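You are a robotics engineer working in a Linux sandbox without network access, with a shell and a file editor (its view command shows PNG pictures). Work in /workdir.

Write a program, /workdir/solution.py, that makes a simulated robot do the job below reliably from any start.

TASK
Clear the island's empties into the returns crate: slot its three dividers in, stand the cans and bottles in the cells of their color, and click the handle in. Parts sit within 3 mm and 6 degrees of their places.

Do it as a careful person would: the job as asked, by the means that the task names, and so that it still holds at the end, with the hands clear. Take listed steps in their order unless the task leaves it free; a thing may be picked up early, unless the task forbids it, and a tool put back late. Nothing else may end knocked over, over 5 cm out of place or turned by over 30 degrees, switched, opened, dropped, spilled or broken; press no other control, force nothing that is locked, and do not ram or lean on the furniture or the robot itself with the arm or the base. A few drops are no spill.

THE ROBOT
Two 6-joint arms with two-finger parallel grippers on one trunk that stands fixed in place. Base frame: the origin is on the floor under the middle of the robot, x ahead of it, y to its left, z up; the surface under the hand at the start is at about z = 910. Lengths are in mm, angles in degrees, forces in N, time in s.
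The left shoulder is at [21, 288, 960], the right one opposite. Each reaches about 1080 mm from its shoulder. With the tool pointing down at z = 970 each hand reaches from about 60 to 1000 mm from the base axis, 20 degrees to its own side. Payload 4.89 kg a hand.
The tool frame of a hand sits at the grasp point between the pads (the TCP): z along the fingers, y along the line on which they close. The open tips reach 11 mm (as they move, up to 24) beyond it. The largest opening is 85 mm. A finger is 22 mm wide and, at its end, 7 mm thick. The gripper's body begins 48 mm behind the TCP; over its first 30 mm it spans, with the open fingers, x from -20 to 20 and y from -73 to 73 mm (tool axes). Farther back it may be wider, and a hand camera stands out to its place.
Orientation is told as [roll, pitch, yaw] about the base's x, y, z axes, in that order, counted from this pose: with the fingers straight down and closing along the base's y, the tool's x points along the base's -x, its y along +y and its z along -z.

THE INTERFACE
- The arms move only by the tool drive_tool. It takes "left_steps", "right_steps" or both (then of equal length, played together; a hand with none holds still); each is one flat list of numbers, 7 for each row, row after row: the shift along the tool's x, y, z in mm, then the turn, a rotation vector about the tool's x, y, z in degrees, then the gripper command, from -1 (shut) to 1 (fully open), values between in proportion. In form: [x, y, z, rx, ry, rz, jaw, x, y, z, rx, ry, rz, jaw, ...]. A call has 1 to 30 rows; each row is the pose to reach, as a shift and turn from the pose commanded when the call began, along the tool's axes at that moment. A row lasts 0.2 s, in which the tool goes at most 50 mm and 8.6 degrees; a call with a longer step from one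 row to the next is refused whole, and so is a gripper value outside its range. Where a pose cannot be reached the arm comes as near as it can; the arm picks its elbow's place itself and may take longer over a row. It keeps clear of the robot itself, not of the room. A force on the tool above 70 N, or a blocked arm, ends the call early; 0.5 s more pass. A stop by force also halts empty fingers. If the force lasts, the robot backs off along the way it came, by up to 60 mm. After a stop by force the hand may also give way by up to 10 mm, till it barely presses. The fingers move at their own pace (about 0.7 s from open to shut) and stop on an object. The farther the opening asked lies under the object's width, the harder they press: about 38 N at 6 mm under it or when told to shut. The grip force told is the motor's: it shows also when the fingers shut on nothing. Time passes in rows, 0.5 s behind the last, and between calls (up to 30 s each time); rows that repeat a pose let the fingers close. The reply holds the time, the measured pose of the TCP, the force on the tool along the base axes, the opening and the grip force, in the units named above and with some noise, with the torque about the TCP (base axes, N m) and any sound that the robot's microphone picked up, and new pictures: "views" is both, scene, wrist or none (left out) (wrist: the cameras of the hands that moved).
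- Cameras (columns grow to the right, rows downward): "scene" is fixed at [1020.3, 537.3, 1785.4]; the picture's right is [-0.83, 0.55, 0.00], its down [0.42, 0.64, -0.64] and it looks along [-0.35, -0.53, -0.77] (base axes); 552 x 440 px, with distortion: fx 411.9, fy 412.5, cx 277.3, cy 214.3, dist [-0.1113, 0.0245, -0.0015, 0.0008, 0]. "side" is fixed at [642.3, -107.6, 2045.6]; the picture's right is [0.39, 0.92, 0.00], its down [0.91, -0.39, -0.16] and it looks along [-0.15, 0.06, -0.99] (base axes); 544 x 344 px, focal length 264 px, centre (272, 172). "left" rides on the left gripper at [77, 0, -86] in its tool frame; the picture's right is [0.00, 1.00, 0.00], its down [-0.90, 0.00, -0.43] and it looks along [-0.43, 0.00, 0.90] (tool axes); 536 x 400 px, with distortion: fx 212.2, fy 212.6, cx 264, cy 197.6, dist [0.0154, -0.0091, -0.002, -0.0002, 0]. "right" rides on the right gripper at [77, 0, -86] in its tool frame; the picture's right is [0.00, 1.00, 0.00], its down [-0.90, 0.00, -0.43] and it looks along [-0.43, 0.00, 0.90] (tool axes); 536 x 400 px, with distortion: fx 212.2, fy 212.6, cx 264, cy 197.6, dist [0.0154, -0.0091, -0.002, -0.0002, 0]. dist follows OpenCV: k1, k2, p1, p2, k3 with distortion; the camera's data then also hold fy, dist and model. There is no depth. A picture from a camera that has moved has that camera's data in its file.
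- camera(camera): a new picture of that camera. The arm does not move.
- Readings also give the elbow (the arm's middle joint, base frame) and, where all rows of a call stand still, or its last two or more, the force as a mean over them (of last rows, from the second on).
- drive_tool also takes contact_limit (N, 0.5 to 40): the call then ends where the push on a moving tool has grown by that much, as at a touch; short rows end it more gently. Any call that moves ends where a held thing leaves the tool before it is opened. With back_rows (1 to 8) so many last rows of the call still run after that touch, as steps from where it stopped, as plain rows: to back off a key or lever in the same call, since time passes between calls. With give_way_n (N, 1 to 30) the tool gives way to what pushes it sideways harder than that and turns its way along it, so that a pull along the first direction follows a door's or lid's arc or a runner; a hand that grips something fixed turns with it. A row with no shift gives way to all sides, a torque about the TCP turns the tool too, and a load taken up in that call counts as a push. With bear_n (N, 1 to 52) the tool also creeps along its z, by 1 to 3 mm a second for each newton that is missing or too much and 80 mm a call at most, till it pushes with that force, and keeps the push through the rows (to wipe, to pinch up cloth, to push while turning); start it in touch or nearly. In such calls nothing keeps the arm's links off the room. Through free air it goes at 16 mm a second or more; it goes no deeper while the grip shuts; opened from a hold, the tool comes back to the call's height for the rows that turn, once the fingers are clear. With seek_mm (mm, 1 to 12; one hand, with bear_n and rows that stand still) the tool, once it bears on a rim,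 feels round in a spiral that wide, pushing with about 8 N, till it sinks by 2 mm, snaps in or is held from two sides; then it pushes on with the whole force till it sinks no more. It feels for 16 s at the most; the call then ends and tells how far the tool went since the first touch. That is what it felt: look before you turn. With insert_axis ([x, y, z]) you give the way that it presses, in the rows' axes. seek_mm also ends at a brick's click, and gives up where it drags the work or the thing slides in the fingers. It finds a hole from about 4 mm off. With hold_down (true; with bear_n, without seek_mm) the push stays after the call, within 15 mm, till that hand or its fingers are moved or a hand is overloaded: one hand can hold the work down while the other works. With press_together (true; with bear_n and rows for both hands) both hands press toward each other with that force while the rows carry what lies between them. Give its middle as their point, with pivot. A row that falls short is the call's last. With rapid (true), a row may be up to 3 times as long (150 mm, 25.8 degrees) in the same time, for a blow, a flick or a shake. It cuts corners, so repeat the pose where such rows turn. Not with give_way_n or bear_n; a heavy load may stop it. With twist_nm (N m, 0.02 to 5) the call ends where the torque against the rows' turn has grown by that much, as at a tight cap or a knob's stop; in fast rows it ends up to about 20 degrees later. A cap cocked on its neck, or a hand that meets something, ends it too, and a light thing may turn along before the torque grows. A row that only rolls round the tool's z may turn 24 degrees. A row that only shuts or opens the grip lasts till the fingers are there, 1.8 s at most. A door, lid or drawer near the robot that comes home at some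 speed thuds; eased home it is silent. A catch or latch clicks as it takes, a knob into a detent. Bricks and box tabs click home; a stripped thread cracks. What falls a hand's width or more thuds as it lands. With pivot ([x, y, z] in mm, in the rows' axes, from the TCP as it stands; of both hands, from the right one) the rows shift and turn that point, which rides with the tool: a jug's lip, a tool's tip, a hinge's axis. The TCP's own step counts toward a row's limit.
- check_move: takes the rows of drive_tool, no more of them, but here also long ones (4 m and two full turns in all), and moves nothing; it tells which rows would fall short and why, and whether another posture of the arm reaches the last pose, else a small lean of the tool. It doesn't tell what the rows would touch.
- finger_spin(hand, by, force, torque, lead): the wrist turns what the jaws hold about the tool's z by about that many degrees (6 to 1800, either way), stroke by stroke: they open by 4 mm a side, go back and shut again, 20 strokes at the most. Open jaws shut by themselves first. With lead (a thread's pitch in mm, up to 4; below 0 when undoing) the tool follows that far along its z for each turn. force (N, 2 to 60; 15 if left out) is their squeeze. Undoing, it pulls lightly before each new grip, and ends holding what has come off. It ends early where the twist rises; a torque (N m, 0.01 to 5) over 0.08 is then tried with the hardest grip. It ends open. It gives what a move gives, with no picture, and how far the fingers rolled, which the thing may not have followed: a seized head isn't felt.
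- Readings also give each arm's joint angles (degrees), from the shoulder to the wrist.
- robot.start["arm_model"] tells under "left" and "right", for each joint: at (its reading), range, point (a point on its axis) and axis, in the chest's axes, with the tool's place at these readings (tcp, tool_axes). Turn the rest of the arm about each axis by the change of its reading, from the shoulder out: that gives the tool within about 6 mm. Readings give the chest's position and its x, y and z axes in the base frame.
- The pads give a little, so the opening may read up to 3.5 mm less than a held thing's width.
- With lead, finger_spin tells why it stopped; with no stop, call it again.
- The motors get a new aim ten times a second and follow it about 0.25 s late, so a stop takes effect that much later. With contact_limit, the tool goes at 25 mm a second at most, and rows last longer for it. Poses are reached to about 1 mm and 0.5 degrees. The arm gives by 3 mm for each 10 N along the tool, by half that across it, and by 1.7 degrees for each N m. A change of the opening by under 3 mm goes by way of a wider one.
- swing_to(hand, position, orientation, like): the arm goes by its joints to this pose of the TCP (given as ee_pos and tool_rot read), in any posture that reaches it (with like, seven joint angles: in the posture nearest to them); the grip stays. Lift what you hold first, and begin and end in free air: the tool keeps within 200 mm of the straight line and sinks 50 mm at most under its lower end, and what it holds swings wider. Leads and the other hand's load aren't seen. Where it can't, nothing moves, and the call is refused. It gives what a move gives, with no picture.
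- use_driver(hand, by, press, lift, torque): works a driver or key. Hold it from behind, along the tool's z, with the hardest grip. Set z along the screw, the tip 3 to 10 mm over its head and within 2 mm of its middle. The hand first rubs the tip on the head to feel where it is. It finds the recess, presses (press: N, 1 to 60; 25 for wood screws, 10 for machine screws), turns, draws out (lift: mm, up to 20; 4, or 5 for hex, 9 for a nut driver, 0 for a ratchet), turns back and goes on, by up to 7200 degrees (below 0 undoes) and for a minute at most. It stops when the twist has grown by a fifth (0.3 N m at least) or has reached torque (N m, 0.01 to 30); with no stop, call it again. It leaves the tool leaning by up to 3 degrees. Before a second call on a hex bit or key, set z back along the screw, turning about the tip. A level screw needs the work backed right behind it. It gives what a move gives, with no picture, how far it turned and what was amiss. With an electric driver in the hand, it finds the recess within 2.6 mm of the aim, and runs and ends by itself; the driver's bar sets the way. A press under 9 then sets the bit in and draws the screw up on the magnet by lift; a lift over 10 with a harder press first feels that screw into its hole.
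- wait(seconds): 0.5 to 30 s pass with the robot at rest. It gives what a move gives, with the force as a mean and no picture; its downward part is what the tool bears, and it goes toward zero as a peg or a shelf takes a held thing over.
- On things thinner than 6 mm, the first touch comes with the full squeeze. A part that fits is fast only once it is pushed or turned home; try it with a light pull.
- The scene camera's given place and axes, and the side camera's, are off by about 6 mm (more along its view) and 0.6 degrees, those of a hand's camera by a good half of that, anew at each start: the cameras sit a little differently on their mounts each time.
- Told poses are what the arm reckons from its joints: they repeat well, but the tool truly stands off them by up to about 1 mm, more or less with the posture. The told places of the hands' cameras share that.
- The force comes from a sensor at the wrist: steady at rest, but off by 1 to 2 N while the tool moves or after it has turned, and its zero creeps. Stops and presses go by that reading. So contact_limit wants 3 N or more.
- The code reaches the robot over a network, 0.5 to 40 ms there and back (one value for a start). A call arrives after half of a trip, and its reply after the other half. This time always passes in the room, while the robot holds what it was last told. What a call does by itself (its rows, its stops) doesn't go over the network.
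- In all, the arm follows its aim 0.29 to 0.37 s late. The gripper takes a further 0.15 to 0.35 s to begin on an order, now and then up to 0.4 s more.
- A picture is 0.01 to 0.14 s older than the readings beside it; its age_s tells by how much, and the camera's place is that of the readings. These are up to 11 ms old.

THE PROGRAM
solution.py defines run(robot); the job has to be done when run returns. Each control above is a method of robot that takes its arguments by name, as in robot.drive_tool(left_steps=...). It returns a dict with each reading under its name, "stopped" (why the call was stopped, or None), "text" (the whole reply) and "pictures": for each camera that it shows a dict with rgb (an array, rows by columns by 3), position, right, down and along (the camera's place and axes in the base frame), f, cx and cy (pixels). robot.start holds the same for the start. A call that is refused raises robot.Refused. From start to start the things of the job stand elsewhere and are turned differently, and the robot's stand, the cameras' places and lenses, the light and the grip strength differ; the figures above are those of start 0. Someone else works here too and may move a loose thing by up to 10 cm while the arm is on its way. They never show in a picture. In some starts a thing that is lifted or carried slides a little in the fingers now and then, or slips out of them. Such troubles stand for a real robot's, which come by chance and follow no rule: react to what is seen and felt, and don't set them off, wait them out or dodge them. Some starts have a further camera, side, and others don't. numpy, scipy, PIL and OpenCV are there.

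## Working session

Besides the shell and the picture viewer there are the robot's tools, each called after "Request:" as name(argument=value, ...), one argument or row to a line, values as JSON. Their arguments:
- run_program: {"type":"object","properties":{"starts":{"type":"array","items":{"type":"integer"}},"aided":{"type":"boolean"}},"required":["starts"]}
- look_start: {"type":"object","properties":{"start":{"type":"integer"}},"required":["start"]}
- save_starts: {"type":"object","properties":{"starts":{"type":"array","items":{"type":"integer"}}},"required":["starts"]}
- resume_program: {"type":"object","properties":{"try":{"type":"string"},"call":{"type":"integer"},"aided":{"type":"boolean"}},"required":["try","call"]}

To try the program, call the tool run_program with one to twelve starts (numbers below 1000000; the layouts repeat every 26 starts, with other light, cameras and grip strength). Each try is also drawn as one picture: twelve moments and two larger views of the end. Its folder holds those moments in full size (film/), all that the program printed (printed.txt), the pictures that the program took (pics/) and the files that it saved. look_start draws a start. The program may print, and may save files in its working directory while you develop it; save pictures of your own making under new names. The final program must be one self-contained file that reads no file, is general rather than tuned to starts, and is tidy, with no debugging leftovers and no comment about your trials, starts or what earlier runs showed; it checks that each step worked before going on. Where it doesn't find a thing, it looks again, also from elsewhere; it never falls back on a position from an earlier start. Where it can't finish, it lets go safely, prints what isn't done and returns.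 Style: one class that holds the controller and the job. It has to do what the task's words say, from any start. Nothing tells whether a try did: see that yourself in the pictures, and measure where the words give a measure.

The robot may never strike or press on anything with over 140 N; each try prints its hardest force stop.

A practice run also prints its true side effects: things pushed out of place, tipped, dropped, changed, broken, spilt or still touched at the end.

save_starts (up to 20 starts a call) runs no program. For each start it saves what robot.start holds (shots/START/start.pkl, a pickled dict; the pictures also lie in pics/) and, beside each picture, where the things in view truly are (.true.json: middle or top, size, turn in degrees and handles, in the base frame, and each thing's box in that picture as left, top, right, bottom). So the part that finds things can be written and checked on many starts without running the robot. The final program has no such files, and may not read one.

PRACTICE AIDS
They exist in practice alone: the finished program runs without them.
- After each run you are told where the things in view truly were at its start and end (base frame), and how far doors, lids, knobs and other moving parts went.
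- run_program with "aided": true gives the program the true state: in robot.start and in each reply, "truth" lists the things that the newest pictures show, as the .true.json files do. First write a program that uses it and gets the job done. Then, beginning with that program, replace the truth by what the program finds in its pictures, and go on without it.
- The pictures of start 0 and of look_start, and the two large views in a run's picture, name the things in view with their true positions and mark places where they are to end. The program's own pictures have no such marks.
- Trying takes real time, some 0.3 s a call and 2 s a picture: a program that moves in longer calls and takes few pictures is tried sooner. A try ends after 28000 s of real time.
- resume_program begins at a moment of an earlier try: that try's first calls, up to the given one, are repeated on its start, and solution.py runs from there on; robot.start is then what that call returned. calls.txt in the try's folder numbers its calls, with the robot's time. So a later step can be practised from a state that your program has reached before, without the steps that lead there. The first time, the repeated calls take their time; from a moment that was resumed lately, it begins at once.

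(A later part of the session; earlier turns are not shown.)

```bash
cd /workdir && cat src/e_job.py | sed -n 1,520p
```

```text
# ---------------------------------------------------------------------------------- the job

STAGES = (("long",), ("short",), ("green", "red", "bottle"), ("handle",))
NAMES = {"long": "long divider", "short": "short divider", "green": "green can", "red": "red can",
         "bottle": "bottle", "handle": "handle", "crate": "crate"}
SURVEYS = (                              # the left tool's places and forward leans, for two rounds
    (((600, 170, 1320), 22), ((470, 320, 1370), 10)),
    (((450, 200, 1330), 16), ((660, 330, 1340), 16)))
MOST_TRIES = 24                          # looks and carries for the things of one kind
UNSEEN = (make_thing("island", pose((150, -1500, TABLE))),     # kept clear of till it is mapped
          make_thing("clutter", pose((900, 0, TABLE)), [box((0, 0, 0), (560, 900, POST + 8))]))


class CratePacker:
    """Controls the robot and does the job. A step that goes wrong raises RuntimeError."""

    def __init__(self, robot):
        self.robot, self.readings = robot, robot.start
        self.aim = {hand: self.tool(hand) for hand in HANDS}
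        self.opening = dict.fromkeys(HANDS, OPEN)
        self.cameras = {name: Record(name=name, mount=np.eye(4), white=None)
                        for name in robot.start["pictures"]}
        self.things, self.crate, self.hold = list(UNSEEN), None, None
        self.surveys, self.tries = cycle(SURVEYS), Counter()
        self.misses = []                 # the tool's poses at grips that came to nothing

    # ---- moving

    def tool(self, hand):
        frame = pose(self.readings[hand + "_ee_pos"])
        angles = self.readings[hand + "_tool_rot"]
        frame[:3, :3] = Rotation.from_euler("xyz", angles, degrees=True).as_matrix()
        return frame @ DOWN

    def gap(self, hand):
        return float(np.clip(self.readings[hand + "_finger_gap"], 0, OPEN))

    def drive(self, hand, poses, **options):
        """Drives the tool through the poses; tells why it stopped early, if it did."""
        while poses:
            poses = line(self.aim[hand], poses[0], 45, 8) + poses[1:]
            part, poses, rows = poses[:30], poses[30:], []
            for step in inverse(self.aim[hand]) @ np.array(part):
                rows += [*step[:3, 3], *turn_of(step), 2 * self.opening[hand] / OPEN - 1]
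            steps = {hand + "_steps": [float(number) for number in rows]}
            self.readings = self.robot.drive_tool(**steps, **options)
            self.aim[hand] = self.tool(hand) if self.readings["stopped"] else part[-1]
            if self.hold and self.hold.hand == hand:
                self.hold.thing.pose = self.tool(hand) @ self.hold.pose
            if self.readings["stopped"]:
                return self.readings["stopped"]
        return None

    def settle(self, hand, goal):
        """Brings the tool, which is at rest in free air, exactly to a pose close by."""
        self.aim[hand] = self.tool(hand)
        self.drive(hand, line(self.aim[hand], goal, 8, 3) + [goal] * 2)

    def feel_to(self, hand, goal, limit=7.0):
        """Goes straight toward the goal until a touch; tells how far from the goal it ended."""
        self.drive(hand, line(self.aim[hand], goal, 4, 2) + [goal], contact_limit=limit)
        return sum(apart(self.tool(hand), goal))

    def route(self, hand, goal):
        things, load, other = self.things, None, OTHER[hand]
        other_arm = robot_spheres(other, self.tool(other), self.gap(other))
        if self.hold:
            held, things = self.hold.thing, without(things, self.hold.thing)
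            if self.hold.hand == hand:
                load = load_spheres(held.kind, self.hold.pose)
            else:
                other_arm = np.concatenate([other_arm, load_spheres(held.kind, held.pose)])
        return find_route(hand, self.tool(hand), goal, self.gap(hand), things, load, other_arm)

    def move(self, hand, goal, route=None):
        """Takes the tool to the goal, clear of everything."""
        route = route or self.route(hand, goal)
        if not route:
            raise RuntimeError(f"the {hand} hand has no free way")
        stopped = self.drive(hand, route + [goal] * 2)
        if not stopped and sum(apart(self.tool(hand), goal)) > 8:
            stopped = self.drive(hand, [goal] * 5)
        if stopped or sum(apart(self.tool(hand), goal)) > 20:
            self.aim[hand] = self.tool(hand)
            raise RuntimeError(f"the {hand} hand didn't arrive: {stopped or 'it fell short'}")
        if sum(apart(self.tool(hand), goal)) > 6:
            self.settle(hand, goal)

    def go_to_first(self, choices):
        """Of choices (hand, tool pose, option), takes the first with a free way; gives its option."""
        for hand, goal, option in choices:
            self.park(OTHER[hand])
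            route = self.route(hand, goal)
            if route:
                self.move(hand, goal, route)
                return option
        raise RuntimeError("no hand has a free way")

    def park(self, hand):
        if sum(apart(self.tool(hand), PARK[hand])) > 10:
            self.move(hand, PARK[hand])

    def set_jaws(self, hand, opening):
        if opening != self.opening[hand]:
            self.opening[hand] = opening
            self.drive(hand, [self.aim[hand]])

    # ---- looking

    def snap(self, camera):
        if camera in HANDS:
            self.drive(camera, [self.aim[camera]], views="wrist")
            reply = self.readings
        else:
            reply = self.robot.camera(camera=camera)
        tools, gaps = ({hand: read(hand) for hand in HANDS} for read in (self.tool, self.gap))
        return make_view(self.cameras[camera], reply["pictures"][camera], tools, gaps)

    def look_at(self, thing, hands, distance, lean, taken=()):
        """A close picture of the thing, from another side than the views already taken."""
        options = [o for hand in hands for o in view_options(hand, thing, self.things, distance, lean)]
        for option in options:
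            way, turn = apart(self.tool(option.hand), option.tool)
            option.cost += way / 300 + turn / 90
            for way, turn in (apart(view.tool @ pose(EYE), option.tool @ pose(EYE)) for view in taken):
                option.cost += max(0, 200 - way) / 20 + max(0, 90 - turn) / 6
        hand = self.go_to_first((o.hand, o.tool, o) for o in cheapest(options)[:5]).hand
        self.set_jaws(hand, OPEN)
        return self.snap(hand)

    def look_round(self, thing, hands, distance, lean, count):
        """Close pictures of the thing from several sides."""
        taken = []
        for _ in range(count):
            taken.append(self.look_at(thing, hands, distance, lean, taken))
        return taken

    def overview(self, hands=HANDS):
        """Pictures of the whole island, from the fixed cameras and these hands."""
        for hand in HANDS:
            self.park(hand)
        views = [self.snap(camera) for camera in self.cameras if camera not in HANDS]
        survey = next(self.surveys)
        for hand in hands:
            self.set_jaws(hand, OPEN)
            views.append(self.snap(hand))
            for (x, y, z), lean in survey:
                goal = pose((x, y * SIDE[hand], z), (0, -lean, 0)) @ DOWN
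                if route := self.route(hand, goal):
                    self.move(hand, goal, route)
                    views.append(self.snap(hand))
            self.park(hand)
        return views

    def calibrate(self, hand, views):
        """Learns how the hand's camera sits, from the crate in these and new views; gives the new."""
        own, taken = [view for view in views if view.camera.name == hand], []
        for lean in (20, 35):
            taken += self.look_round(self.crate, [hand], 330, lean, 4)
            if fit_mount(own + taken[-4:], self.crate, without(self.things, *UNSEEN)):
                return taken
            own = []
            self.locate_crate(taken)
        raise RuntimeError(f"the {hand} camera's pictures of the crate don't agree")

    def discover(self):
        """Finds the island and the crate, calibrates the cameras on it and finds the other things."""
        for _ in range(3):
            views = self.overview()
            for camera in self.cameras.values():
                camera.white = island_colour([view for view in views if view.camera is camera])
            known = [find_island(views)]
            for frame in likely_poses("crate", scan(views, known), 1):
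                for view in best_views(make_thing("crate", frame), views):
                    known += confirm("crate", [frame], [view], known, 2 - len(known))
            if len(known) == 2:
                break
        else:
            raise RuntimeError("the crate isn't to be seen")
        self.crate = known[1]
        self.things = [*known, find_clutter(views, known), UNSEEN[1]]
        for hand in HANDS:
            views += self.calibrate(hand, views)
        for view in views:
            if view.tool is None:
                align(view, self.crate, known)
        track(known[0], views, [], (20, 20, 0, 0, 0, 0))
        self.things = known
        self.take_stock(views, ("block", *DIVIDERS, *CANS), ("bottle", "handle"))
        if any(map(self.missing, ROUND + SLIM)):
            self.look_again()

    def of_kind(self, *kinds):
        return [thing for kind in kinds for thing in self.things if thing.kind == kind]

    def missing(self, kind):
        return (1 if kind == "block" else len(seats(kind))) - len(self.of_kind(kind))

    def take_stock(self, views, *rounds):
        """Finds the missing things of each round's kinds, if upright, and maps what else is about."""
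        self.things = without(self.things, *self.of_kind("clutter"))
        for kinds in rounds:
            found = scan(views, self.things)
            for kind in filter(self.missing, kinds):
                frames = upright_poses(kind, found, self.things, self.missing(kind) + 3)
                self.things += confirm(kind, frames, views, self.things, self.missing(kind))
        self.things.append(find_clutter(views, self.things))

    def hunt(self, kind, views):
        """Finds a lost thing however it lies, by close looks where the views hint at it; gives these."""
        known, taken = without(self.things, *self.of_kind("clutter")), []
        for guess in fallen_guesses(kind, views, self.crate, known):
            taken += self.look_round(guess, HANDS, 250, 30, 3)
            if thing := fit_fallen(guess, taken[-3:], known):
                self.things.append(thing)
                break
        return taken

    def look_again(self, stuck=()):
        """Surveys the island anew, and more closely round the things of the kinds that are stuck."""
        views = self.overview()
        self.locate_crate(views)
        for thing in self.waiting(("block", *SLIM, *ROUND)):
            shown, thing.views = best_views(thing, views), []
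            lost = thing.fallen or track(thing, shown, self.things, PLAY[thing.kind]) < SURE
            if lost and thing.kind != "block":
                self.things = without(self.things, thing)
        self.take_stock(views, ("block", *CANS), ("bottle",))
        close = [view for kind in SLIM + ROUND if self.missing(kind) for view in self.hunt(kind, views)]
        for thing in self.waiting(stuck):
            close += self.look_round(thing, HANDS, 330, 40, 3)
        if close:
            self.take_stock(views + close)
        for thing in self.things:
            thing.misses = self.misses
        self.check_cells()

    def locate_crate(self, views):
        """Measures the crate, and seeks it nearby if it isn't where it was."""
        if not self.check_crate(best_views(self.crate, views)):
            frames = [shifted(self.crate.pose, (x, y, 0))
                      for x, y in product(range(-100, 101, 25), repeat=2)]
            crates = confirm("crate", frames, views, [], 1)
            if not crates:
                raise RuntimeError("the crate isn't to be seen")
            self.move_crate(crates[0].pose)

    def move_crate(self, frame):
        """Notes a new pose of the crate and of what is seated in it."""
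        self.crate.pose = frame
        for thing in self.things:
            if thing.seat is not None:
                thing.pose = frame @ seats(thing.kind)[thing.seat]

    def check_crate(self, views, glimpse=False):
        """Measures the crate; tells whether the views show it. A poor glimpse only tells a large shift."""
        before = self.crate.pose
        score = track(self.crate, views, self.things, (10, 10, 0, 0, 0, 3)) / SURE
        needed = 1.45 if glimpse and apart(before, self.crate.pose)[0] < 6 else 0.75
        self.move_crate(self.crate.pose if score > needed else before)
        return score > 0.75

    def measure(self, thing, view):
        """Measures the thing in this and the camera's earlier views; tells whether it is there."""
        before, views = thing.pose, thing.views + [view]
        own = [v for v in views if v.camera is view.camera]
        search(thing, own, self.things, FALLEN_PLAY if thing.fallen else PLAY[thing.kind])
        seen = edge_scores(thing, [view], self.things, thing.pose[None])[0] > SURE
        thing.pose, thing.views = (thing.pose, views) if seen else (before, [])
        return seen

    def inspect(self, thing, hand):
        if not self.measure(thing, self.look_at(thing, [hand], 250, 25)):
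            raise RuntimeError(f"the {NAMES[thing.kind]} isn't where it was")

    # ---- handling

    def holds(self, hand, kind, width):
        if dents(kind, width):
            return self.readings[hand + "_finger_force"] > 2
        return abs(self.gap(hand) - width) < 1.2 + width / 25

    def close_on(self, hand, kind, width):
        """Shuts the jaws on a thing, gently if it dents; tells whether they hold it."""
        for opening in (width + 3, width - 0.2, width - 3.3) if dents(kind, width) else (0.0,):
            self.set_jaws(hand, opening)
        return self.holds(hand, kind, width)

    def withdraw(self, hand, opening, back=APPROACH):
        """Opens the jaws so far and draws the hand back."""
        self.set_jaws(hand, min(opening, OPEN))
        self.drive(hand, line(self.aim[hand], self.aim[hand] @ back, 10))

    def release(self):
        hold, self.hold = self.hold, None
        self.withdraw(hold.hand, hold.grip.width + 12)

    def seize(self, hand, thing, grip, target):
        """Feels the hand from just behind the target to it, and grips the thing there."""
        self.settle(hand, target @ APPROACH)
        if self.feel_to(hand, target) > 4 or not self.close_on(hand, thing.kind, grip.width):
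            self.withdraw(hand, grip.opening, inverse(self.aim[hand]) @ target @ APPROACH)
            raise RuntimeError(f"the fingers missed the {NAMES[thing.kind]}")
        self.hold = Record(hand=hand, thing=thing, grip=grip, pose=inverse(grip.pose),
                           home=self.aim[hand] @ inverse(grip.pose))
        thing.views = []

    def take(self, plan):
        """Grips the plan's thing where it is, after a last look at it."""
        hand, thing, grasp = plan.hand, plan.thing, plan.pick.turn @ plan.grip.pose
        self.park(OTHER[hand])
        self.set_jaws(hand, plan.grip.opening)
        self.move(hand, thing.pose @ grasp @ APPROACH)
        if not self.measure(thing, self.snap(hand)):
            raise RuntimeError(f"the {NAMES[thing.kind]} isn't where it was")
        self.seize(hand, thing, plan.grip, thing.pose @ grasp)

    def still_holds(self):
        return self.holds(self.hold.hand, self.hold.thing.kind, self.hold.grip.width)

    def check_hold(self):
        if not self.still_holds():
            raise RuntimeError(f"the {NAMES[self.hold.thing.kind]} has slipped out")

    def gauge(self):
        """Shows the held thing to the other hand's camera, to learn how it has slid in the fingers."""
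        hand, thing, views = self.hold.hand, self.hold.thing, []
        self.check_hold()
        shown, lookouts = showing(hand, self.hold.pose)
        self.go_to_first([(hand, shown, None)])
        self.set_jaws(OTHER[hand], OPEN)
        for goal in lookouts:
            self.move(OTHER[hand], goal)
            views.append(self.snap(OTHER[hand]))
        slid = make_thing(thing.kind, thing.pose)
        if search(slid, views, [], self.hold.grip.play) > 0.75 * SURE:
            thing.pose, self.hold.pose = slid.pose, inverse(self.tool(hand)) @ slid.pose

    def hand_over(self, onward):
        """Passes the held thing to the other hand, which takes it with one of the onward grips."""
        self.gauge()
        hold, taker = self.hold, OTHER[self.hold.hand]
        meeting = plan_meeting(hold.hand, hold.pose, onward, without(self.things, hold.thing))
        if not meeting:
            raise RuntimeError(f"the {NAMES[hold.thing.kind]} can't be passed on")
        self.go_to_first([(hold.hand, meeting.tool, None)])
        target = hold.thing.pose @ meeting.turn @ meeting.grip.pose
        self.set_jaws(taker, meeting.grip.opening)
        self.move(taker, target @ FAR_BACK)
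        self.seize(taker, hold.thing, meeting.grip, target)
        self.withdraw(hold.hand, hold.grip.opening, FAR_BACK)

    def line_up(self, goal):
        """Brings the held thing over its goal, by sight; gives the thing's poses on the way in."""
        hand, thing, surveyed = self.hold.hand, self.hold.thing, False
        grip = Record(pose=inverse(self.hold.pose), width=self.hold.grip.width)
        for _ in range(4):
            options = place_options(hand, thing.kind, grip, goal, without(self.things, thing))
            for option in options:
                option.cost += min(sum(apart(self.tool(hand), option.tools[0])) / 4, 8)
            place = self.go_to_first((hand, o.tools[0], o) for o in cheapest(options)[:4])
            self.check_hold()
            if goal.seat is not None:
                if not self.check_crate([self.snap(hand)], glimpse=True) and not surveyed:
                    self.locate_crate(self.overview([OTHER[hand]]))
                    surveyed = True
                goal.pose = self.crate.pose @ seats(thing.kind)[goal.seat]
            way = goal.pose @ place.way
            if sum(apart(self.tool(hand), way[0] @ grip.pose)) < 8:
                return way
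        raise RuntimeError(f"the {NAMES[thing.kind]} doesn't come into line")

    def ease_to(self, hand, goal):
        """Feels the held thing on, joggling it where it catches; tells whether it came close."""
        for swing in (2, -3):
            if self.feel_to(hand, goal) <= 12:
                return True
            pressed = line(self.aim[hand], goal, 1)[0]
            self.drive(hand, [pressed @ pose((0, swing * k, 0)) for k in (0.5, 1, 1, 0, -1, -1, -0.5, 0)])
        return self.feel_to(hand, goal) <= 12

    def put(self, goal):
        """Brings the held thing to its goal, feels it in and lets go."""
        hand, thing, mute = self.hold.hand, self.hold.thing, 0
        clicks = thing.kind == "handle" and goal.seat is not None
        for sidestep in sidesteps(thing.kind):
            tools = list(self.line_up(goal) @ sidestep @ inverse(self.hold.pose))
            self.settle(hand, tools[0])
            passed = list(takewhile(partial(self.ease_to, hand), tools[1:]))
            if len(passed) == len(tools) - 1:
                if not clicks or self.click_in(hand):
                    self.release()
                    thing.pose, thing.fallen = goal.pose, lies(goal)
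                    return
                mute += 1
            self.drive(hand, chain([self.aim[hand]] + tools[:-1][len(passed)::-1], 8))
            if mute == 3:
                self.turn_over()
                break
            self.gauge()
        raise RuntimeError(f"the {NAMES[thing.kind]} doesn't go in")

    def turn_over(self):
        """Has the other hand lay the held handle down on its other face: only one way up clicks."""
        hold = self.hold
        for spot in free_spots(hold.thing, self.things):
            if onward := onward_grips(OTHER[hold.hand], hold.thing, spot, self.things):
                hold.pose, hold.home = hold.pose @ OVER, hold.home @ OVER
                self.hand_over(onward)
                self.put(spot)
                return

    def click_in(self, hand):
        """Presses the handle into its forks; tells whether it then holds against a light pull."""
        self.drive(hand, line(self.aim[hand], shifted(self.aim[hand], -7 * UP), 1.0), contact_limit=16)
        seated, forces = self.tool(hand), []
        for rise in (0.5, 2.5, 0.5):
            self.drive(hand, [shifted(seated, rise * UP)] * 3)
            forces.append(self.readings[hand + "_ft_force"][2])
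        return forces[1] < min(forces[0] - 2.5, -2)

    def check_seated(self, thing, hand, seat):
        """Looks whether the thing sits in its seat, in doubt twice, and if so counts it as done."""
        play, creep = (CELL_PLAY, 2) if thing.kind in ROUND else ((0, 14, 16, 0, 6, 6), 0)
        views = []
        for allowed in (2.3, 2.6 + 0.4 * thing.seatings):
            glimpse = thing.kind in ROUND and not views
            views.append(self.snap(hand) if glimpse else self.look_at(thing, [hand], 250, 35, views))
            self.check_crate(views, glimpse)
            thing.pose = home = self.crate.pose @ seats(thing.kind)[seat]
            seen = track(thing, views, self.things, play, creep) > 0.75 * SURE
            if seen and misplacement(thing, home) < allowed:
                thing.seat = seat
                return
        thing.seatings, thing.fallen = thing.seatings + 1, thing.kind in SLIM
        if not seen:
            raise RuntimeError(f"the {NAMES[thing.kind]} doesn't show in its seat")

    def check_cells(self):
        """Before the handle goes in, looks from three sides whether all stand centred in their cells."""
        if self.undone(ROUND) or not self.undone(["handle"]):
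            return
        views = self.look_round(self.crate, HANDS, 380, 20, 3)
        self.check_crate(views)
        for thing in self.of_kind(*ROUND):
            goal = Record(pose=thing.pose, seat=thing.seat)
            seen = search(thing, views, self.things, CELL_PLAY) > SURE
            astray = seen and misplacement(thing, goal.pose) > 2.2 + 0.3 * thing.seatings
            if astray and plan_carry(thing, goal, self.things):
                thing.seat, thing.seatings = None, thing.seatings + 1

    def nudge(self, goal):
        """Sets the held can or bottle, which stands in its cell, into the middle of it."""
        hand = self.hold.hand
        start, end = self.aim[hand], shifted(self.aim[hand], goal.pose[:3, 3] - self.hold.home[:3, 3])
        self.drive(hand, chain([start, shifted(start, 4 * UP), shifted(end, 4 * UP)], 2))
        self.feel_to(hand, end)
        self.release()

    def carry(self, plan):
        """Takes the plan's thing to its goal."""
        hand, thing, goal = plan.hand, plan.thing, plan.goal
        self.take(plan)
        if thing.kind in ROUND and not thing.fallen and misplacement(thing, goal.pose) < 6:
            self.nudge(goal)
        else:
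            self.drive(hand, line(self.aim[hand], shifted(self.aim[hand], plan.pick.lift), 8))
            self.check_hold()
            if plan.onward:
                self.hand_over(plan.onward)
            hand = self.hold.hand
            self.put(goal)
        if goal.seat is not None:
            self.check_seated(thing, hand, goal.seat)
        if thing.kind in ROUND:
            self.check_cells()

    def draw(self, drag):
        """Takes the crate by a wall or a post and draws it along its lane."""
        self.take(drag)
        self.hold.pose = inverse(drag.pick.turn @ drag.grip.pose)
        self.drive(drag.hand, chain([self.aim[drag.hand]] + drag.way, 8))
        self.hold = None
        self.move_crate(self.crate.pose)
        self.withdraw(drag.hand, drag.grip.opening)
        self.locate_crate(self.look_round(self.crate, [drag.hand], 300, 25, 2))

    def let_go(self):
        """Sets down what a hand still holds: where it came from, or else on a free spot."""
        hold = self.hold
        if hold and self.still_holds():
            frames = [hold.home] + [spot.pose @ turn for spot in free_spots(hold.thing, self.things)
                                    for turn in turns_of(hold.thing.kind)]
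            goal = self.go_to_first((hold.hand, shifted(tool, LIFT * UP), tool)
                                    for tool in frames @ inverse(hold.pose))
            self.settle(hold.hand, self.aim[hold.hand])
            self.feel_to(hold.hand, goal)
            self.release()
        elif hold:  # it has fallen, and is somewhere below
            hold.thing.pose[2, 3], hold.thing.fallen = TABLE + FOOT[hold.thing.kind], True
            self.hold = None
            self.set_jaws(hold.hand, hold.grip.opening)

    def recover(self, stuck=()):
        """Empties the hands and takes stock anew, with a second go if that meets trouble too."""
        try:
            self.let_go()
            self.look_again(stuck)
        except RuntimeError as trouble:
            print(f"Looking once more: {trouble}.")
            self.let_go()
            self.look_again()

    def attempt(self, plan):
        """Carries out the plan, or first has a close look at its thing; recovers from trouble."""
        self.tries[plan.thing.kind] += 1
        if self.tries[plan.thing.kind] > MOST_TRIES:
            raise RuntimeError(f"too many tries with the {NAMES[plan.thing.kind]} have failed")
```

```bash
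cd /workdir && sed -n 520,610p src/e_job.py; cat runs/026_start338/printed.txt 2>/dev/null || ls runs | tail -20
```

```text
            raise RuntimeError(f"too many tries with the {NAMES[plan.thing.kind]} have failed")
        try:
            if plan.thing is self.crate:
                self.draw(plan)
            elif any(view.camera.name == plan.hand for view in plan.thing.views):
                self.carry(plan)
            else:
                self.inspect(plan.thing, plan.hand)
        except RuntimeError as trouble:
            print(f"Looking again: {trouble}.")
            self.recover()

    # ---- the steps in their order

    def waiting(self, kinds):
        return [thing for thing in self.of_kind(*kinds) if thing.seat is None]

    def undone(self, kinds):
        return [NAMES[kind] for kind in kinds if self.missing(kind) or self.waiting([kind])]

    def bring_crate_near(self):
        """Draws the crate over the island if it stands too far off to be packed."""
        while drag := plan_drag(self.crate, self.things):
            while hindering := [thing for thing in self.waiting(LOOSE) if hinders(thing, drag)]:
                plan = plan_clearing(drag, hindering, self.things)
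                if not plan:
                    return
                self.attempt(plan)
            self.attempt(drag)

    def next_plan(self, kinds):
        """The next carry: straight to a seat, else by way of a free spot, else clearing the way.

        Of two seats the more awkward one is served first, while there is room for a slanted hand.
        """
        waiting, stuck = self.waiting(kinds), []
        for thing in waiting:
            for goal in open_goals(thing.kind, self.crate.pose, self.things):
                plan = misplacement(thing, goal.pose) < 30 and plan_carry(thing, goal, self.things)
                if plan:
                    return plan
        for kind in dict.fromkeys(t.kind for t in waiting):
            alike = [t for t in waiting if t.kind == kind]
            choices = [(cheapest(plan_carry(thing, goal, self.things) for thing in alike), goal)
                       for goal in open_goals(kind, self.crate.pose, self.things)]
            plans, goal = max(choices, key=lambda c: c[0][0].cost if c[0] else np.inf)
            if kind in LOOSE and not (plans and plans[0].cost < 36):
                plans = cheapest(plans + [plan_detour(t, t, goal, self.things) for t in alike])
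            if kind in SLIM and not plans:
                plans = cheapest(plan_handover(t, goal, self.things) for t in alike)
            if plans:
                return plans[0]
            stuck += [(thing, goal) for thing in alike]
        for (thing, goal), other in product(stuck, self.waiting(LOOSE)):
            if other is not thing and plan_carry(thing, goal, without(self.things, other)):
                if plan := plan_detour(other, thing, goal, self.things):
                    return plan
        return (best_of(plan_making_room(thing, self.things) for thing in waiting)
                or best_of(plan_giving_way(self.crate, thing, self.things) for thing in waiting))

    def work(self):
        """Seats the things stage by stage; where it is stuck, it looks round anew."""
        self.discover()
        self.bring_crate_near()
        while kinds := next(filter(self.undone, STAGES), None):
            if plan := self.next_plan(kinds[:2]) or self.next_plan(kinds[2:]):  # the tall bottles last
                self.attempt(plan)
                continue
            self.tries[kinds] += 1
            if self.tries[kinds] > 3:
                raise RuntimeError(f"a {self.undone(kinds)[0]} isn't to be found or to be reached")
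            self.recover(("crate", *kinds))
            self.bring_crate_near()

    def run(self):
        """Does the job, takes the hands clear and tells what is left undone."""
        for step in (self.work, self.let_go, *(partial(self.park, hand) for hand in HANDS)):
            try:
                step()
            except Exception as trouble:  # whatever it was, the hands still have to let go and go clear
                print(f"Stopped: {trouble}.")
        undone = self.undone(sum(STAGES, ()))
        print(f"Not done: {', '.join(undone)}." if undone else "The crate is packed.")


def run(robot):
    CratePacker(robot).run()
Looking again: the crate isn't to be seen.
Looking once more: the crate isn't to be seen.
Stopped: the crate isn't to be seen.
Not done: short divider, green can, red can, bottle, handle.
```

```bash
cd /workdir && cat src/a_geom.py | sed -n 1,260p
```

```text
"""Packs the returns crate: dividers in, cans and bottles into their cells, handle clicked in.

Lengths are in mm, angles in degrees, forces in N. A pose is a 4 x 4 matrix in the base frame.
"""
import heapq
from collections import Counter
from functools import partial, reduce
from itertools import combinations, cycle, product, takewhile
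from types import SimpleNamespace as Record

import cv2
import numpy as np
from scipy import ndimage
from scipy.spatial.distance import cdist
from scipy.spatial.transform import Rotation

# ------------------------------------------------------------------------------------ poses

UP = np.array([0.0, 0.0, 1.0])
DOWN = np.diag([-1.0, 1.0, -1.0, 1.0])   # a tool that points down
OVER = np.diag([1.0, -1.0, -1.0, 1.0])   # half a turn about a thing's length


def pose(place=(0, 0, 0), turn=(0, 0, 0)):
    """The pose with this place and this rotation vector."""
    result = np.eye(4)
    result[:3, :3] = cv2.Rodrigues(np.radians(np.array(turn, float)))[0]
    result[:3, 3] = place
    return result


def yawed(angle, place=(0, 0, 0)):
    return pose(place, (0, 0, angle))


def shifted(frame, shift):
    result = frame.copy()
    result[:3, 3] += shift
    return result


def inverse(frame):
    return np.linalg.inv(frame)


def apply(frame, points):
    return np.asarray(points, float) @ frame[:3, :3].T + frame[:3, 3]


def turn_of(frame):
    return Rotation.from_matrix(frame[:3, :3]).as_rotvec(degrees=True)


def lean_of(frame):
    return np.degrees(np.arccos(np.clip(frame[2, 2], -1, 1)))


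def norm(vectors):
    return np.sqrt(np.einsum("...i,...i", vectors, vectors))


def unit(vectors):
    return vectors / np.maximum(norm(vectors), 1e-9)[..., None]


def wrap(angle, period=360):
    return (angle + period / 2) % period - period / 2


def apart(first, second):
    """The distance and the angle between two poses."""
    change = inverse(first) @ second
    return norm(change[:3, 3]), norm(turn_of(change))


def line(first, last, step=20.0, step_angle=6.0):
    """Evenly spaced poses behind `first`, up to `last`."""
    change = inverse(first) @ last
    shift, turn = change[:3, 3], turn_of(change)
    count = int(max(1, np.ceil(norm(shift) / step), np.ceil(norm(turn) / step_angle)))
    return [first @ pose(shift * k / count, turn * k / count) for k in range(1, count + 1)]


def chain(poses, step=20.0):
    """The poses with straight lines between them."""
    return [poses[0]] + [p for a, b in zip(poses, poses[1:]) for p in line(a, b, step)]


# ----------------------------------------------------------------------------------- things

TABLE = 910.0
FLOOR, POST = 9.0, 217.0                 # heights in the crate
PITCH = 79.0                             # from cell to cell
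COLUMN = {"red": -PITCH, "green": 0.0, "bottle": PITCH}
ROUND = tuple(COLUMN)
CANS = ("red", "green")
DIVIDERS = ("long", "short")
SLIM = (*DIVIDERS, "handle")
LOOSE = (*ROUND, "handle")                # what can be set down anywhere
HALF_LENGTH = {"long": 115.0, "short": 75.5, "handle": 132.0}
FOOT = {"crate": 0.0, "block": 0.0, "long": 31.0, "short": 31.0, "handle": 9.0,
        "red": 61.0, "green": 61.0, "bottle": 100.0}


def box(centre, half):
    return Record(shape="box", centre=np.array(centre, float), half=np.array(half, float))


def drum(radius, low, high, middle=(0, 0)):
    return Record(shape="drum", centre=np.array([*middle, (low + high) / 2]),
                  half=np.array([radius, radius, (high - low) / 2]))


def relief(heights):
    """A solid that rises to these heights on a grid of 10 mm."""
    empty = np.arange(0, 400, 10) >= heights[..., None]
    return Record(shape="relief", centre=np.zeros(3), half=10.0 * np.array(empty.shape),
                  distances=ndimage.distance_transform_edt(empty, 10) - 7)


def lathe(*rings):
    """Points on rings, each given by radius and height."""
    return np.array([(r * np.cos(a), r * np.sin(a), z) for r, z in rings
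                     for a in np.radians(np.arange(0, 360, 10))])


SOLIDS = {
    "crate": [box((0, 0, 4), (124, 84.5, 4))]
    + [box((0, s * 80.5, 27), (124, 4, 27)) for s in (-1, 1)]
    + [box((s * 120, 0, 27), (4, 84.5, 27)) for s in (-1, 1)]
    + [box((s * 120, 0, 135.5), (4, 18, 81.5)) for s in (-1, 1)],
    "island": [box((465, 1500, -450.5), (465, 1500, 450))],
    "block": [box((0, 0, 4), (75, 66.5, 4))]
    + [box((x, y, 18), (10, 8, 10)) for x in (-50, 50) for y in (46, 11, -24)],
    "long": [box((0, 0, 0), (115, 2.5, 31))],
    "short": [box((0, 0, 0), (75.5, 2.5, 31))],
    "handle": [box((0, 0, 0), (125.5, 5.5, 8.5))]
    + [box((s * 128.6, 0, 0), (3.1, 10.5, 8.5)) for s in (-1, 1)],
    "red": [drum(33, -61, 49), drum(28, 49, 61)],
    "green": [drum(33, -61, 49), drum(28, 49, 61)],
    "bottle": [drum(32, -100, 58), drum(25, 58, 76), drum(15.5, 76, 104)],
}


def make_thing(kind, frame, solids=None):
    return Record(kind=kind, pose=frame, solids=solids or SOLIDS[kind], views=[],
                  seat=None, fallen=False, seatings=0, misses=())


def without(things, *left_out):
    return [t for t in things if not any(t is other for other in left_out)]


def solid_distance(solid, points):
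    """Signed distance of points, given in the thing's frame, from one of its solids."""
    if solid.shape == "relief":
        return ndimage.map_coordinates(solid.distances, points.T / 10, order=1, mode="nearest").T
    over = np.abs(points - solid.centre)
    if solid.shape == "drum":
        over = np.stack([norm(over[..., :2]), over[..., 2]], -1) - solid.half[1:]
    else:
        over = over - solid.half
    return norm(np.maximum(over, 0)) + np.minimum(over.max(-1), 0)


def clearances(centres, radii, things, cap=60.0):
    """How far each sphere stays from the nearest thing, up to `cap`."""
    points, sizes = centres.reshape(-1, 3), np.broadcast_to(radii, centres.shape[:-1]).ravel()
    result = np.full(len(points), cap)
    low = np.flatnonzero(points[:, 2] - sizes < TABLE + 260 + cap)
    x, y, size = points[low, 0], points[low, 1], sizes[low]
    for thing in things:
        reach = max(norm(np.abs(s.centre) + s.half) for s in thing.solids) + cap
        near = low[np.hypot(x - thing.pose[0, 3], y - thing.pose[1, 3]) < reach + size]
        if len(near):
            local = (points[near] - thing.pose[:3, 3]) @ thing.pose[:3, :3]
            distance = np.min([solid_distance(s, local) for s in thing.solids], 0)
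            result[near] = np.minimum(result[near], distance - sizes[near])
    return result.reshape(centres.shape[:-1])


def passage(solid, eye, points, grow):
    """How much of each line of sight runs through a solid; all is in the thing's frame."""
    if solid.shape == "relief":
        return (solid_distance(solid, np.linspace(points, eye, 25)) < -5).sum(0)
    origin, rays, half = eye - solid.centre, points - eye + 1e-9, solid.half + grow
    ends = (np.multiply.outer((-1, 1), np.copysign(half, rays)) - origin) / rays
    if solid.shape == "drum":
        square = np.square(rays[:, :2]).sum(1)
        middle = -(rays * origin)[:, :2].sum(1) / square
        spread = middle ** 2 - (norm(origin[..., :2]) ** 2 - half[0] ** 2) / square
        ends[:, :, 0] = middle + np.sqrt(np.maximum(spread, 0)) * [[-1], [1]]
    first, last = reduce(np.maximum, ends[0].T, 0), reduce(np.minimum, ends[1].T, 1)
    return np.maximum(last - first, 0) * norm(rays)


def hidden(eye, points, things, grow=0.0):
    """Which points the things, grown by so much, hide from the eye."""
    result = np.zeros(len(points), bool)
    for thing in things:
        into = inverse(thing.pose)
        for solid in thing.solids:
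            result |= passage(solid, apply(into, eye), apply(into, points), grow) > 0.3
    return result


def skin(solid, spacing=16.0):
    """Points along the edges of a box or all round a drum."""
    axes = [np.linspace(-h, h, int(2 * h / spacing) + 2) for h in solid.half]
    if solid.shape == "drum":
        return solid.centre + lathe(*[(solid.half[0], z) for z in axes[2]])[::3]
    grid = np.array(list(product(*axes)))
    return solid.centre + grid[(np.abs(grid) > solid.half - 1e-6).sum(1) >= 2]


SKIN = {kind: np.concatenate([skin(solid) for solid in SOLIDS[kind]])
        for kind in SOLIDS if kind != "island"}

# ------------------------------------------------------------------------------------- arms

HANDS = ("left", "right")
OTHER = {"left": "right", "right": "left"}
SIDE = {"left": 1.0, "right": -1.0}
SHOULDER = {hand: np.array([60.0, 420.0 * SIDE[hand], 960.0]) for hand in HANDS}
UPPER_ARM, FOREARM, WRIST_ASIDE, WRIST_AHEAD, TOOL_LENGTH = 425.0, 392.0, 134.0, 100.0, 242.0
OPEN = 85.0
ARM_RADII = np.r_[np.repeat([72, 72, 74, 78, 78, 62, 60, 59, 58, 57, 55, 52], 2), [46] * 4, 0]
PARK = {hand: pose((310, 300 * SIDE[hand], 1380)) @ DOWN for hand in HANDS}


def tip_of(gap):
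    """How far the finger tips reach beyond the TCP at this opening."""
    return np.sqrt(57.15 ** 2 - (gap / 2 - 5) ** 2) - 32.7


def hand_spheres(gap):
    """Spheres (x, y, z, radius) in the tool frame: of the fingers, and of the rest of the hand."""
    y, tip = gap / 2, tip_of(gap)
    finger = [(8, y + 3.5, tip - 3.3, 3.5), (6, y + 6, tip - 11, 6), (6, y + 6, tip - 21, 6),
              (6, y + 6, tip - 31, 6), (6, y + 9, tip - 45, 9), (5, y + 21, tip - 47, 9)]
    knuckle, hinge = np.array([y + 21, tip - 47]), np.array([52 + gap / 8, -62 - gap * gap / 360])
    finger += [(4, *(knuckle + (hinge - knuckle) * k / 3), 10) for k in (1, 2, 3)]
    finger += [(11, y / 2 + 10, tip / 2 - 63, 9)]
    fingers = np.concatenate([np.array(finger) * (a, b, 1, 1) for a in (-1, 1) for b in (-1, 1)])
    body = [(0, 14, -65, 21), (0, -14, -65, 21), (0, 28, -88, 24), (0, -28, -88, 24),
            (0, 0, -108, 38), (0, 0, -130, 41), (0, 0, -155, 45), (0, 0, -185, 46),
            (0, 0, -215, 46), (83, 10, -100, 22), (83, -10, -100, 22), (55, 0, -116, 22),
            (18, 0, -102, 22), (-42, 0, -170, 10)]
    body += [(-46, side, z, 17) for side in (-6, 6) for z in (-94, -112)]
    return fingers, np.array(body, float)


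def arm_posture(hand, poses):
    """For tool poses: the slack to the arm's limits, and sphere centres along its links."""
    side, along = SIDE[hand], poses[:, :3, 2]
    wrist = poses[:, :3, 3] - TOOL_LENGTH * along - SHOULDER[hand]
    radial = norm(wrist[:, :2])
    heading = (np.arctan2(wrist[:, 1], wrist[:, 0])
               + side * np.arcsin(WRIST_ASIDE / np.maximum(radial, WRIST_ASIDE)))
    ahead = np.stack([np.cos(heading), np.sin(heading), 0 * heading], 1)
```

```bash
cd /workdir && ls runs/026_start338 | head; ls runs/026_start338/pics | tr '\n' ' ' | cut -c1-2500; echo; sed -n 85,145p runs/026_start338/calls.txt | cut -c1-220
```

```text
calls.txt
film
film.png
pics
printed.txt
solution.py
000_left.json 000_left.png 000_right.json 000_right.png 000_scene.json 000_scene.png 000_side.json 000_side.png 004_scene.json 004_scene.png 005_side.json 005_side.png 006_left.json 006_left.png 008_left.json 008_left.png 011_left.json 011_left.png 013_right.json 013_right.png 016_right.json 016_right.png 018_right.json 018_right.png 023_left.json 023_left.png 025_left.json 025_left.png 030_left.json 030_left.png 034_left.json 034_left.png 038_right.json 038_right.png 041_right.json 041_right.png 046_right.json 046_right.png 049_right.json 049_right.png 052_right.json 052_right.png 056_right.json 056_right.png 065_right.json 065_right.png 082_left.json 082_left.png 084_left.json 084_left.png 088_right.json 088_right.png 090_right.json 090_right.png 105_right.json 105_right.png 107_right.json 107_right.png 110_right.json 110_right.png 113_right.json 113_right.png 121_right.json 121_right.png 136_left.json 136_left.png 138_left.json 138_left.png 142_right.json 142_right.png 145_scene.json 145_scene.png 146_side.json 146_side.png 147_left.json 147_left.png 149_left.json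 149_left.png 151_left.json 151_left.png 160_scene.json 160_scene.png 161_side.json 161_side.png 162_left.json 162_left.png 164_left.json 164_left.png 166_left.json 166_left.png 169_right.json 169_right.png 171_right.json 171_right.png 174_right.json 174_right.png 176_scene.json 176_scene.png 177_side.json 177_side.png 178_left.json 178_left.png 180_left.json 180_left.png 182_left.json 182_left.png 184_right.json 184_right.png 186_right.json 186_right.png 188_right.json 188_right.png 

85 244.9 s drive_tool
86 250.2 s drive_tool
87 253.0 s drive_tool
88 253.8 s drive_tool
89 255.2 s drive_tool
90 258.7 s drive_tool
91 260.1 s drive_tool
92 261.8 s drive_tool
93 268.7 s drive_tool
94 269.5 s drive_tool
95 270.4 s drive_tool
96 272.0 s drive_tool
97 274.6 s drive_tool
98 276.0 s drive_tool
99 277.8 s drive_tool
100 279.4 s drive_tool
101 281.9 s drive_tool
102 283.1 s drive_tool
103 285.4 s drive_tool
104 286.5 s drive_tool
105 289.4 s drive_tool
106 292.9 s drive_tool
107 295.5 s drive_tool
108 296.4 s drive_tool
109 298.7 s drive_tool
110 299.5 s drive_tool
111 303.0 s drive_tool
112 306.3 s drive_tool
113 307.2 s drive_tool
114 312.4 s drive_tool
115 313.7 s drive_tool
116 313.7 s camera
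117 313.8 s camera
118 314.6 s drive_tool
119 316.9 s drive_tool
120 317.8 s drive_tool
121 320.5 s drive_tool
122 321.3 s drive_tool
123 324.6 s drive_tool
124 359.5 s drive_tool
125 360.8 s drive_tool
126 362.8 s drive_tool
127 364.0 s drive_tool
128 365.7 s drive_tool
129 369.8 s drive_tool
130 369.8 s camera
131 369.9 s camera
132 370.7 s drive_tool
133 373.8 s drive_tool
134 374.7 s drive_tool
135 377.2 s drive_tool
136 378.1 s drive_tool
137 380.2 s drive_tool
138 382.0 s drive_tool
139 382.9 s drive_tool
140 386.0 s drive_tool
141 386.8 s drive_tool
142 389.4 s drive_tool
143 390.2 s drive_tool
144 392.3 s drive_tool
145 422.4 s camera
```

```bash
cd /workdir && cat src/b_plan.py | sed -n 1,250p
```

```text
# ------------------------------------------------------------------------- grips and seats

HALF_BACK, APPROACH, FAR_BACK = (pose((0, 0, -back)) for back in (25, 50, 120))
LIFT = 34.0
MEETING = np.array([460.0, 0.0, 1290.0])  # where one hand shows or passes a thing to the other
EYE = np.array([77.0, 0.0, -86.0])       # the hand's camera in the tool frame
SIGHT = unit(np.array([-0.11, 0.0, 1.0]))  # the middle of its view past the fingers


def cheapest(options):
    return sorted((o for o in options if o and np.isfinite(o.cost)), key=lambda o: o.cost)


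def best_of(options):
    return next(iter(cheapest(options)), None)


def grip_at(point, back, tilt, width, opening, cost=0.0, cant=0, roll=0):
    """A way to hold a thing: the tool tilts about the jaws' line, `back` behind a point on it.

    A grip that also cants sideways reaches farther, but only serves to move the thing nearer.
    One that rolls a quarter turn round the thing's length takes it where it lies on its side.
    """
    tool = pose(turn=(roll, 0, 0)) @ pose(point, (0, -tilt, 0)) @ pose((0, 0, back)) @ DOWN
    play = (6, 4, 0, 20, 0, 10) if roll else (12, 0, 24, 0, 14, 0)  # how the thing can slide in it
    return Record(pose=tool, width=width, opening=opening, cant=cant, play=play,
                  cost=cost + (tilt / 20) ** 2 + max(tilt, 0) / 15)


def grips(kind):
    """The ways to hold a thing of this kind, the best first."""
    if kind in DIVIDERS:
        places = (0, -20, 20, -62, 62) if kind == "long" else (-30, 30, -42, 42, -52, 52)
        found = [grip_at((x, 0, 17.5), 8, tilt, 5, 24, abs(x) / 8 + 10 * (abs(x) > 50))
                 for x in places for tilt in range(-40, 31, 10)]
    elif kind == "handle":
        found = [grip_at((x, 0, abs(tilt) / 5.5 - 2.5), 20, tilt, 12, 34, abs(x) / 5)
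                 for x in (0, -40, 40) for tilt in range(-50, 41, 10)]
        found += [grip_at((x, 0, abs(tilt) / 5.5 - 2.5), 20 + abs(cant) / 3.5, tilt, 12, 26,
                          8 + abs(x) / 30 + cant ** 2 / 6, cant) for x in (0, -105, 105)
                  for tilt in range(-40, 41, 20) for cant in (-12, -7, -2, 2, 7, 12)]
    elif kind == "crate":
        found = [grip_at((0, y, z), 12, tilt, 8, 44, z / 30)
                 for y in (-120, 120) for z in (90, 130) for tilt in (-65, -50, 50, 65)]
        for grip in found:               # by a post, from its side
            grip.pose = yawed(90) @ grip.pose
        found += [grip_at((x, y, 38), 10, tilt, 8, 44, abs(x) / 20)
                  for x in (0, -79, 79) for y in (-80.5, 80.5) for tilt in range(-60, 61, 15)]
    elif kind == "bottle":
        found = [grip_at((0, 0, 98), 8, tilt, 30, 60) for tilt in range(-75, 76, 15)]
    else:
        found = [grip_at((0, 0, 37), 0, tilt, 65, 77) for tilt in range(-75, 76, 15)]
    return cheapest(found)


def side_grips(kind):
    """The ways to take a thing that lies on its side: round its body, or by its upper and lower edge."""
    if kind in ROUND:
        return [grip_at((0, 0, z), 4, side + tilt, 65, 75, abs(z) / 10)
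                for side in (-90, 90) for tilt in (0, -15, 15, -30) for z in (0, -32, 32)]
    width, back = (18, 17.5) if kind == "handle" else (62, 16)
    places = (-20, 20, -45, 45, 0) if kind == "short" else (-65, 65, 0, -95, 95)
    return cheapest(grip_at((x, 0, abs(tilt) / 5.5), back - abs(cant) * width / 115, tilt, width,
                            width + 12, number + abs(cant) / 2, cant, roll)
                    for number, x in enumerate(places) for tilt in range(-30, 31, 15)
                    for cant in (0, -8, 8) for roll in (-90, 90))


def dents(kind, width):
    """Whether a grip of this width is on the thin wall of a can or a bottle."""
    return kind in ROUND and width > 50


def turns_of(kind):
    """The turns about its own z that leave a thing's shape as it is."""
    return np.array([yawed(a) for a in range(0, 360, 15 if kind in ROUND else 180)])


def seats(kind):
    """Where things of this kind belong, in the crate's frame."""
    if kind in ROUND:
        return [pose((COLUMN[kind], s * PITCH / 2, FLOOR + FOOT[kind])) for s in (-1, 1)]
    if kind == "short":
        return [yawed(90, (s * PITCH / 2, 0, FLOOR + FOOT[kind])) for s in (-1, 1)]
    return [pose((0, 0, FLOOR + FOOT[kind] if kind == "long" else POST - 11))]


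def open_goals(kind, frame, things):
    """The seats for this kind that are still empty, in a crate that stands at this pose."""
    filled = [thing.seat for thing in things if thing.kind == kind]
    return [Record(pose=frame @ seat, seat=number)
            for number, seat in enumerate(seats(kind)) if number not in filled]


def entries(kind, goal):
    """Ways into the goal, each as poses of the thing relative to it.

    A slim thing only just fits lengthwise. So one end goes in first and nudges the crate, and then
    the other swings in: between the posts, past the rim or, for the handle, outside its post.
    """
    def swung(end, shift, turn):
        pivot = np.array([HALF_LENGTH[kind] * end, 0, -21 * (kind == "short")])
        return pose(pivot + shift, turn) @ pose(-pivot)

    if kind in ROUND or goal.seat is None:
        return [[pose(goal.pose[2, :3] * (LIFT if goal.seat is None else 80)), np.eye(4)]]
    if kind == "long":
        steps = ((-10, 47, 60, 24), (-3.5, 12, 60, 11), (1.5, 12, 60, 10), (3.5, 11, 60, 6.5),
                 (2.7, 0, 60, 0), (2.7, 0, 0, 0))
        return [[swung(1, (x, y * s, z), (0, 0, angle * s)) for x, y, z, angle in steps] for s in (-1, 1)]
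    if kind == "short":
        steps = ((-3.5, 75, 10), (-3.5, 39, 10), (3, 38, 10), (3, 36, 0), (2, 0, 0))
    else:
        steps = ((4.5, 36, 6), (4.5, 14, 6), (-2.5, 14, 6), (-3.5, 13, 0), (-2, 0, 0))
    return [[swung(s, (x * s, 0, z), (0, angle * s, 0)) for x, z, angle in steps] for s in (-1, 1)]


def sidesteps(kind):
    """Small offsets from the goal, to try one after the other while the thing catches on an edge."""
    offsets = list(product((-4, 4), (-4, 4) if kind in ROUND else (0,)))
    return [pose((x, y, 0)) for x, y in [(0, 0)] * 3 + offsets]


def lies(thing):
    return lean_of(thing.pose) > 45


def misplacement(thing, frame):
    """How far the thing, or the worse of its ends, is from sitting at this pose."""
    reach = HALF_LENGTH.get(thing.kind, 0)
    ends = apply(inverse(frame) @ thing.pose, [(-reach, 0, 0), (reach, 0, 0)])
    return norm(np.abs(ends) - (reach, 0, 0)).max()


def load_spheres(kind, in_hand):
    """Spheres all over a held thing, in the tool frame, with room for it to slide down."""
    points = apply(in_hand, SKIN[kind] - 7 * UP * (SKIN[kind][:, 2:] < 0))
    return np.c_[points, np.full(len(points), 7.0)]


def way_costs(hand, ways, gap, things, other_arm=None):
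    """A cost for each way, a row of tool poses: the tighter the higher, infinite if it can't be."""
    ways = np.array(ways)
    slack = arm_posture(hand, ways.reshape(-1, 4, 4))[0].reshape(len(ways), -1)
    able = (slack.min(1) >= 0) & (ways[:, :, 2, 2].max(1) < -0.2)
    costs = np.full(len(ways), np.inf)
    if able.any():
        room = margins(hand, ways[able].reshape(-1, 4, 4), gap, things, None, other_arm)
        costs[able] = tightness(room.reshape(able.sum(), ways.shape[1], -1).min(1))
    return costs


def over_crate(places, things):
    """Which of the places are within the crate's outline."""
    crate = next(t for t in things if t.kind == "crate")
    return (np.abs(apply(inverse(crate.pose), places))[..., :2] < SOLIDS["crate"][0].half[:2]).all(-1)


def pick_options(hand, thing, grip, things):
    """Ways to take the thing with this grip, the cheapest first; one that has failed is dear."""
    turns = turns_of(thing.kind) @ pose(turn=(grip.cant, 0, 0))
    lift = LIFT * UP * (0 if thing.kind == "crate" else 1 + over_crate(thing.pose[:3, 3], things))
    ways = [[tool @ APPROACH, tool @ HALF_BACK, tool, shifted(tool, lift)]
            for tool in thing.pose @ turns @ grip.pose]
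    costs = way_costs(hand, ways, grip.opening, without(things, thing))
    costs += [40 * sum(sum(apart(way[2], miss)) < 25 for miss in thing.misses) for way in ways]
    return cheapest(Record(cost=c, turn=t, tools=w, lift=lift) for c, t, w in zip(costs, turns, ways))


def taking_cost(thing, things):
    """The cost of the handiest way to take the thing."""
    return min([grip.cost + pick.cost for hand in HANDS
                for grip in grips(thing.kind) + side_grips(thing.kind) * bool(lies(thing))
                for pick in pick_options(hand, thing, grip, things)], default=np.inf)


def place_options(hand, kind, grip, goal, things):
    """Ways to bring a thing to the goal with this grip, the cheapest first."""
    options, turns = [], turns_of(kind)
    for way in entries(kind, goal):
        tools = goal.pose @ np.array(chain(way, 27.0)) @ turns[:, None] @ grip.pose
        tools = np.concatenate([tools, tools[:, -1:] @ [HALF_BACK, APPROACH]], 1)
        costs = way_costs(hand, tools, grip.width + 12, things)
        options += [Record(cost=c, way=way @ t, tools=w) for c, t, w in zip(costs, turns, tools)]
    return cheapest(options)


def plan_carry(thing, goal, things):
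    """The best way for one hand to carry the thing to the goal, or None."""
    plans, others = [], without(things, thing)
    for grip, hand in product((side_grips if lies(goal) else grips)(thing.kind), HANDS):
        if len(plans) > 1 and grip.cost > min(plan.cost for plan in plans):
            break
        if grip.cant and goal.seat is not None:
            continue
        picks = pick_options(hand, thing, grip, things)
        places = picks and place_options(hand, thing.kind, grip, goal, others)
        plans += [Record(cost=grip.cost + pick.cost + place.cost, hand=hand, thing=thing, grip=grip,
                         pick=pick, place=place, goal=goal, onward=None)
                  for pick in picks[:1] for place in places[:1]]
    for plan in cheapest(plans)[:4]:
        hand, grip, load = plan.hand, plan.grip, load_spheres(thing.kind, inverse(plan.grip.pose))
        if (find_route(hand, plan.pick.tools[0], PARK[hand], grip.opening, things) and
                find_route(hand, plan.pick.tools[-1], plan.place.tools[0], grip.width, others, load)):
            return plan
    return None


def onward_grips(hand, thing, goal, things):
    """The grips with which this hand can bring the thing to the goal, each with the cost of that."""
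    found, others = [grip for grip in grips(thing.kind) if not grip.cant], without(things, thing)
    for grip in found:
        place = best_of(place_options(hand, thing.kind, grip, goal, others))
        grip.cost += place.cost if place else np.inf
    return cheapest(found)


def plan_meeting(giver, in_hand, onward, things):
    """Where a hand best holds out a thing for the other to take with one of the grips, or None."""
    meetings, taker = [], OTHER[giver]
    leans = [(-45, 0), (45, 0)] + [(0, pitch) for pitch in range(-125, 126, 25)]
    for heading, lean in product(range(0, 360, 15), leans):
        frame = yawed(heading, MEETING) @ pose(turn=(*lean, 0))
        tool = frame @ inverse(in_hand)
        cost = way_costs(giver, [[tool, tool @ FAR_BACK]], OPEN, things)[0]
        if np.isfinite(cost) and SIDE[taker] * tool[1, 2] > 0.4:
            choices = [(grip, turn, frame @ turn @ grip.pose) for grip in onward
                       for turn in (np.eye(4), yawed(180))]
            costs = way_costs(taker, [[target @ FAR_BACK] for *_, target in choices], OPEN, things,
                              robot_spheres(giver, tool, OPEN))
            costs += way_costs(taker, [[target] for *_, target in choices], OPEN, things)
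            for (grip, turn, target), more in zip(choices, costs):
                own, other = robot_spheres(giver, tool, OPEN), robot_spheres(taker, target, grip.opening)
                room = (cdist(own[:, :3], other[:, :3]) - own[:, 3:] - other[:, 3]).min(keepdims=True)
                meetings.append(Record(cost=cost + more + grip.cost + 4 * tightness(room - 8)[0],
                                       tool=tool, grip=grip, turn=turn))
    return best_of(meetings)


def plan_handover(thing, goal, things):
    """The best way for one hand to take a slim thing and pass it on to be seated, or None."""
    plans = []
    for hand in HANDS:
        onward = onward_grips(OTHER[hand], thing, goal, things)
        plans += [Record(cost=grip.cost + pick.cost + onward[0].cost, hand=hand, thing=thing,
                         grip=grip, pick=pick, goal=goal, onward=onward)
                  for grip in grips(thing.kind) + side_grips(thing.kind) if onward
                  for pick in pick_options(hand, thing, grip, things)]
```

```bash
cd /workdir && cat mk.sh ev.sh; ls src; cat src/x* 2>/dev/null | head -120
```

```text
#!/bin/sh
# mk.sh [x]: assemble solution.py (x: with logging)
cat src/a_geom.py src/b_plan.py src/c_view.py src/d_fit.py src/d_look.py src/e_job.py > solution.py
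[ -n "$1" ] && cat exp5.py >> solution.py
python3 -c "import ast;ast.parse(open('solution.py').read())"
for d in runs/$1_start${3:-*}; do echo "== $d"; grep -a 'EVENT\|FINAL\|Looking\|Error\|Stopped\|Not done\|packed\|False\|DONE None\|GAUGE\|DROP\|HUNT\|AGAIN\|EXC' $d/printed.txt | grep -av 'EVENT None snap\|seat False\|EVENT stopped.*held thing\|AGAIN ()' | cut -c1-150 | head -${2:-6}; done
a_geom.py
b_plan.py
c_view.py
d_fit.py
d_look.py
e_job.py
```

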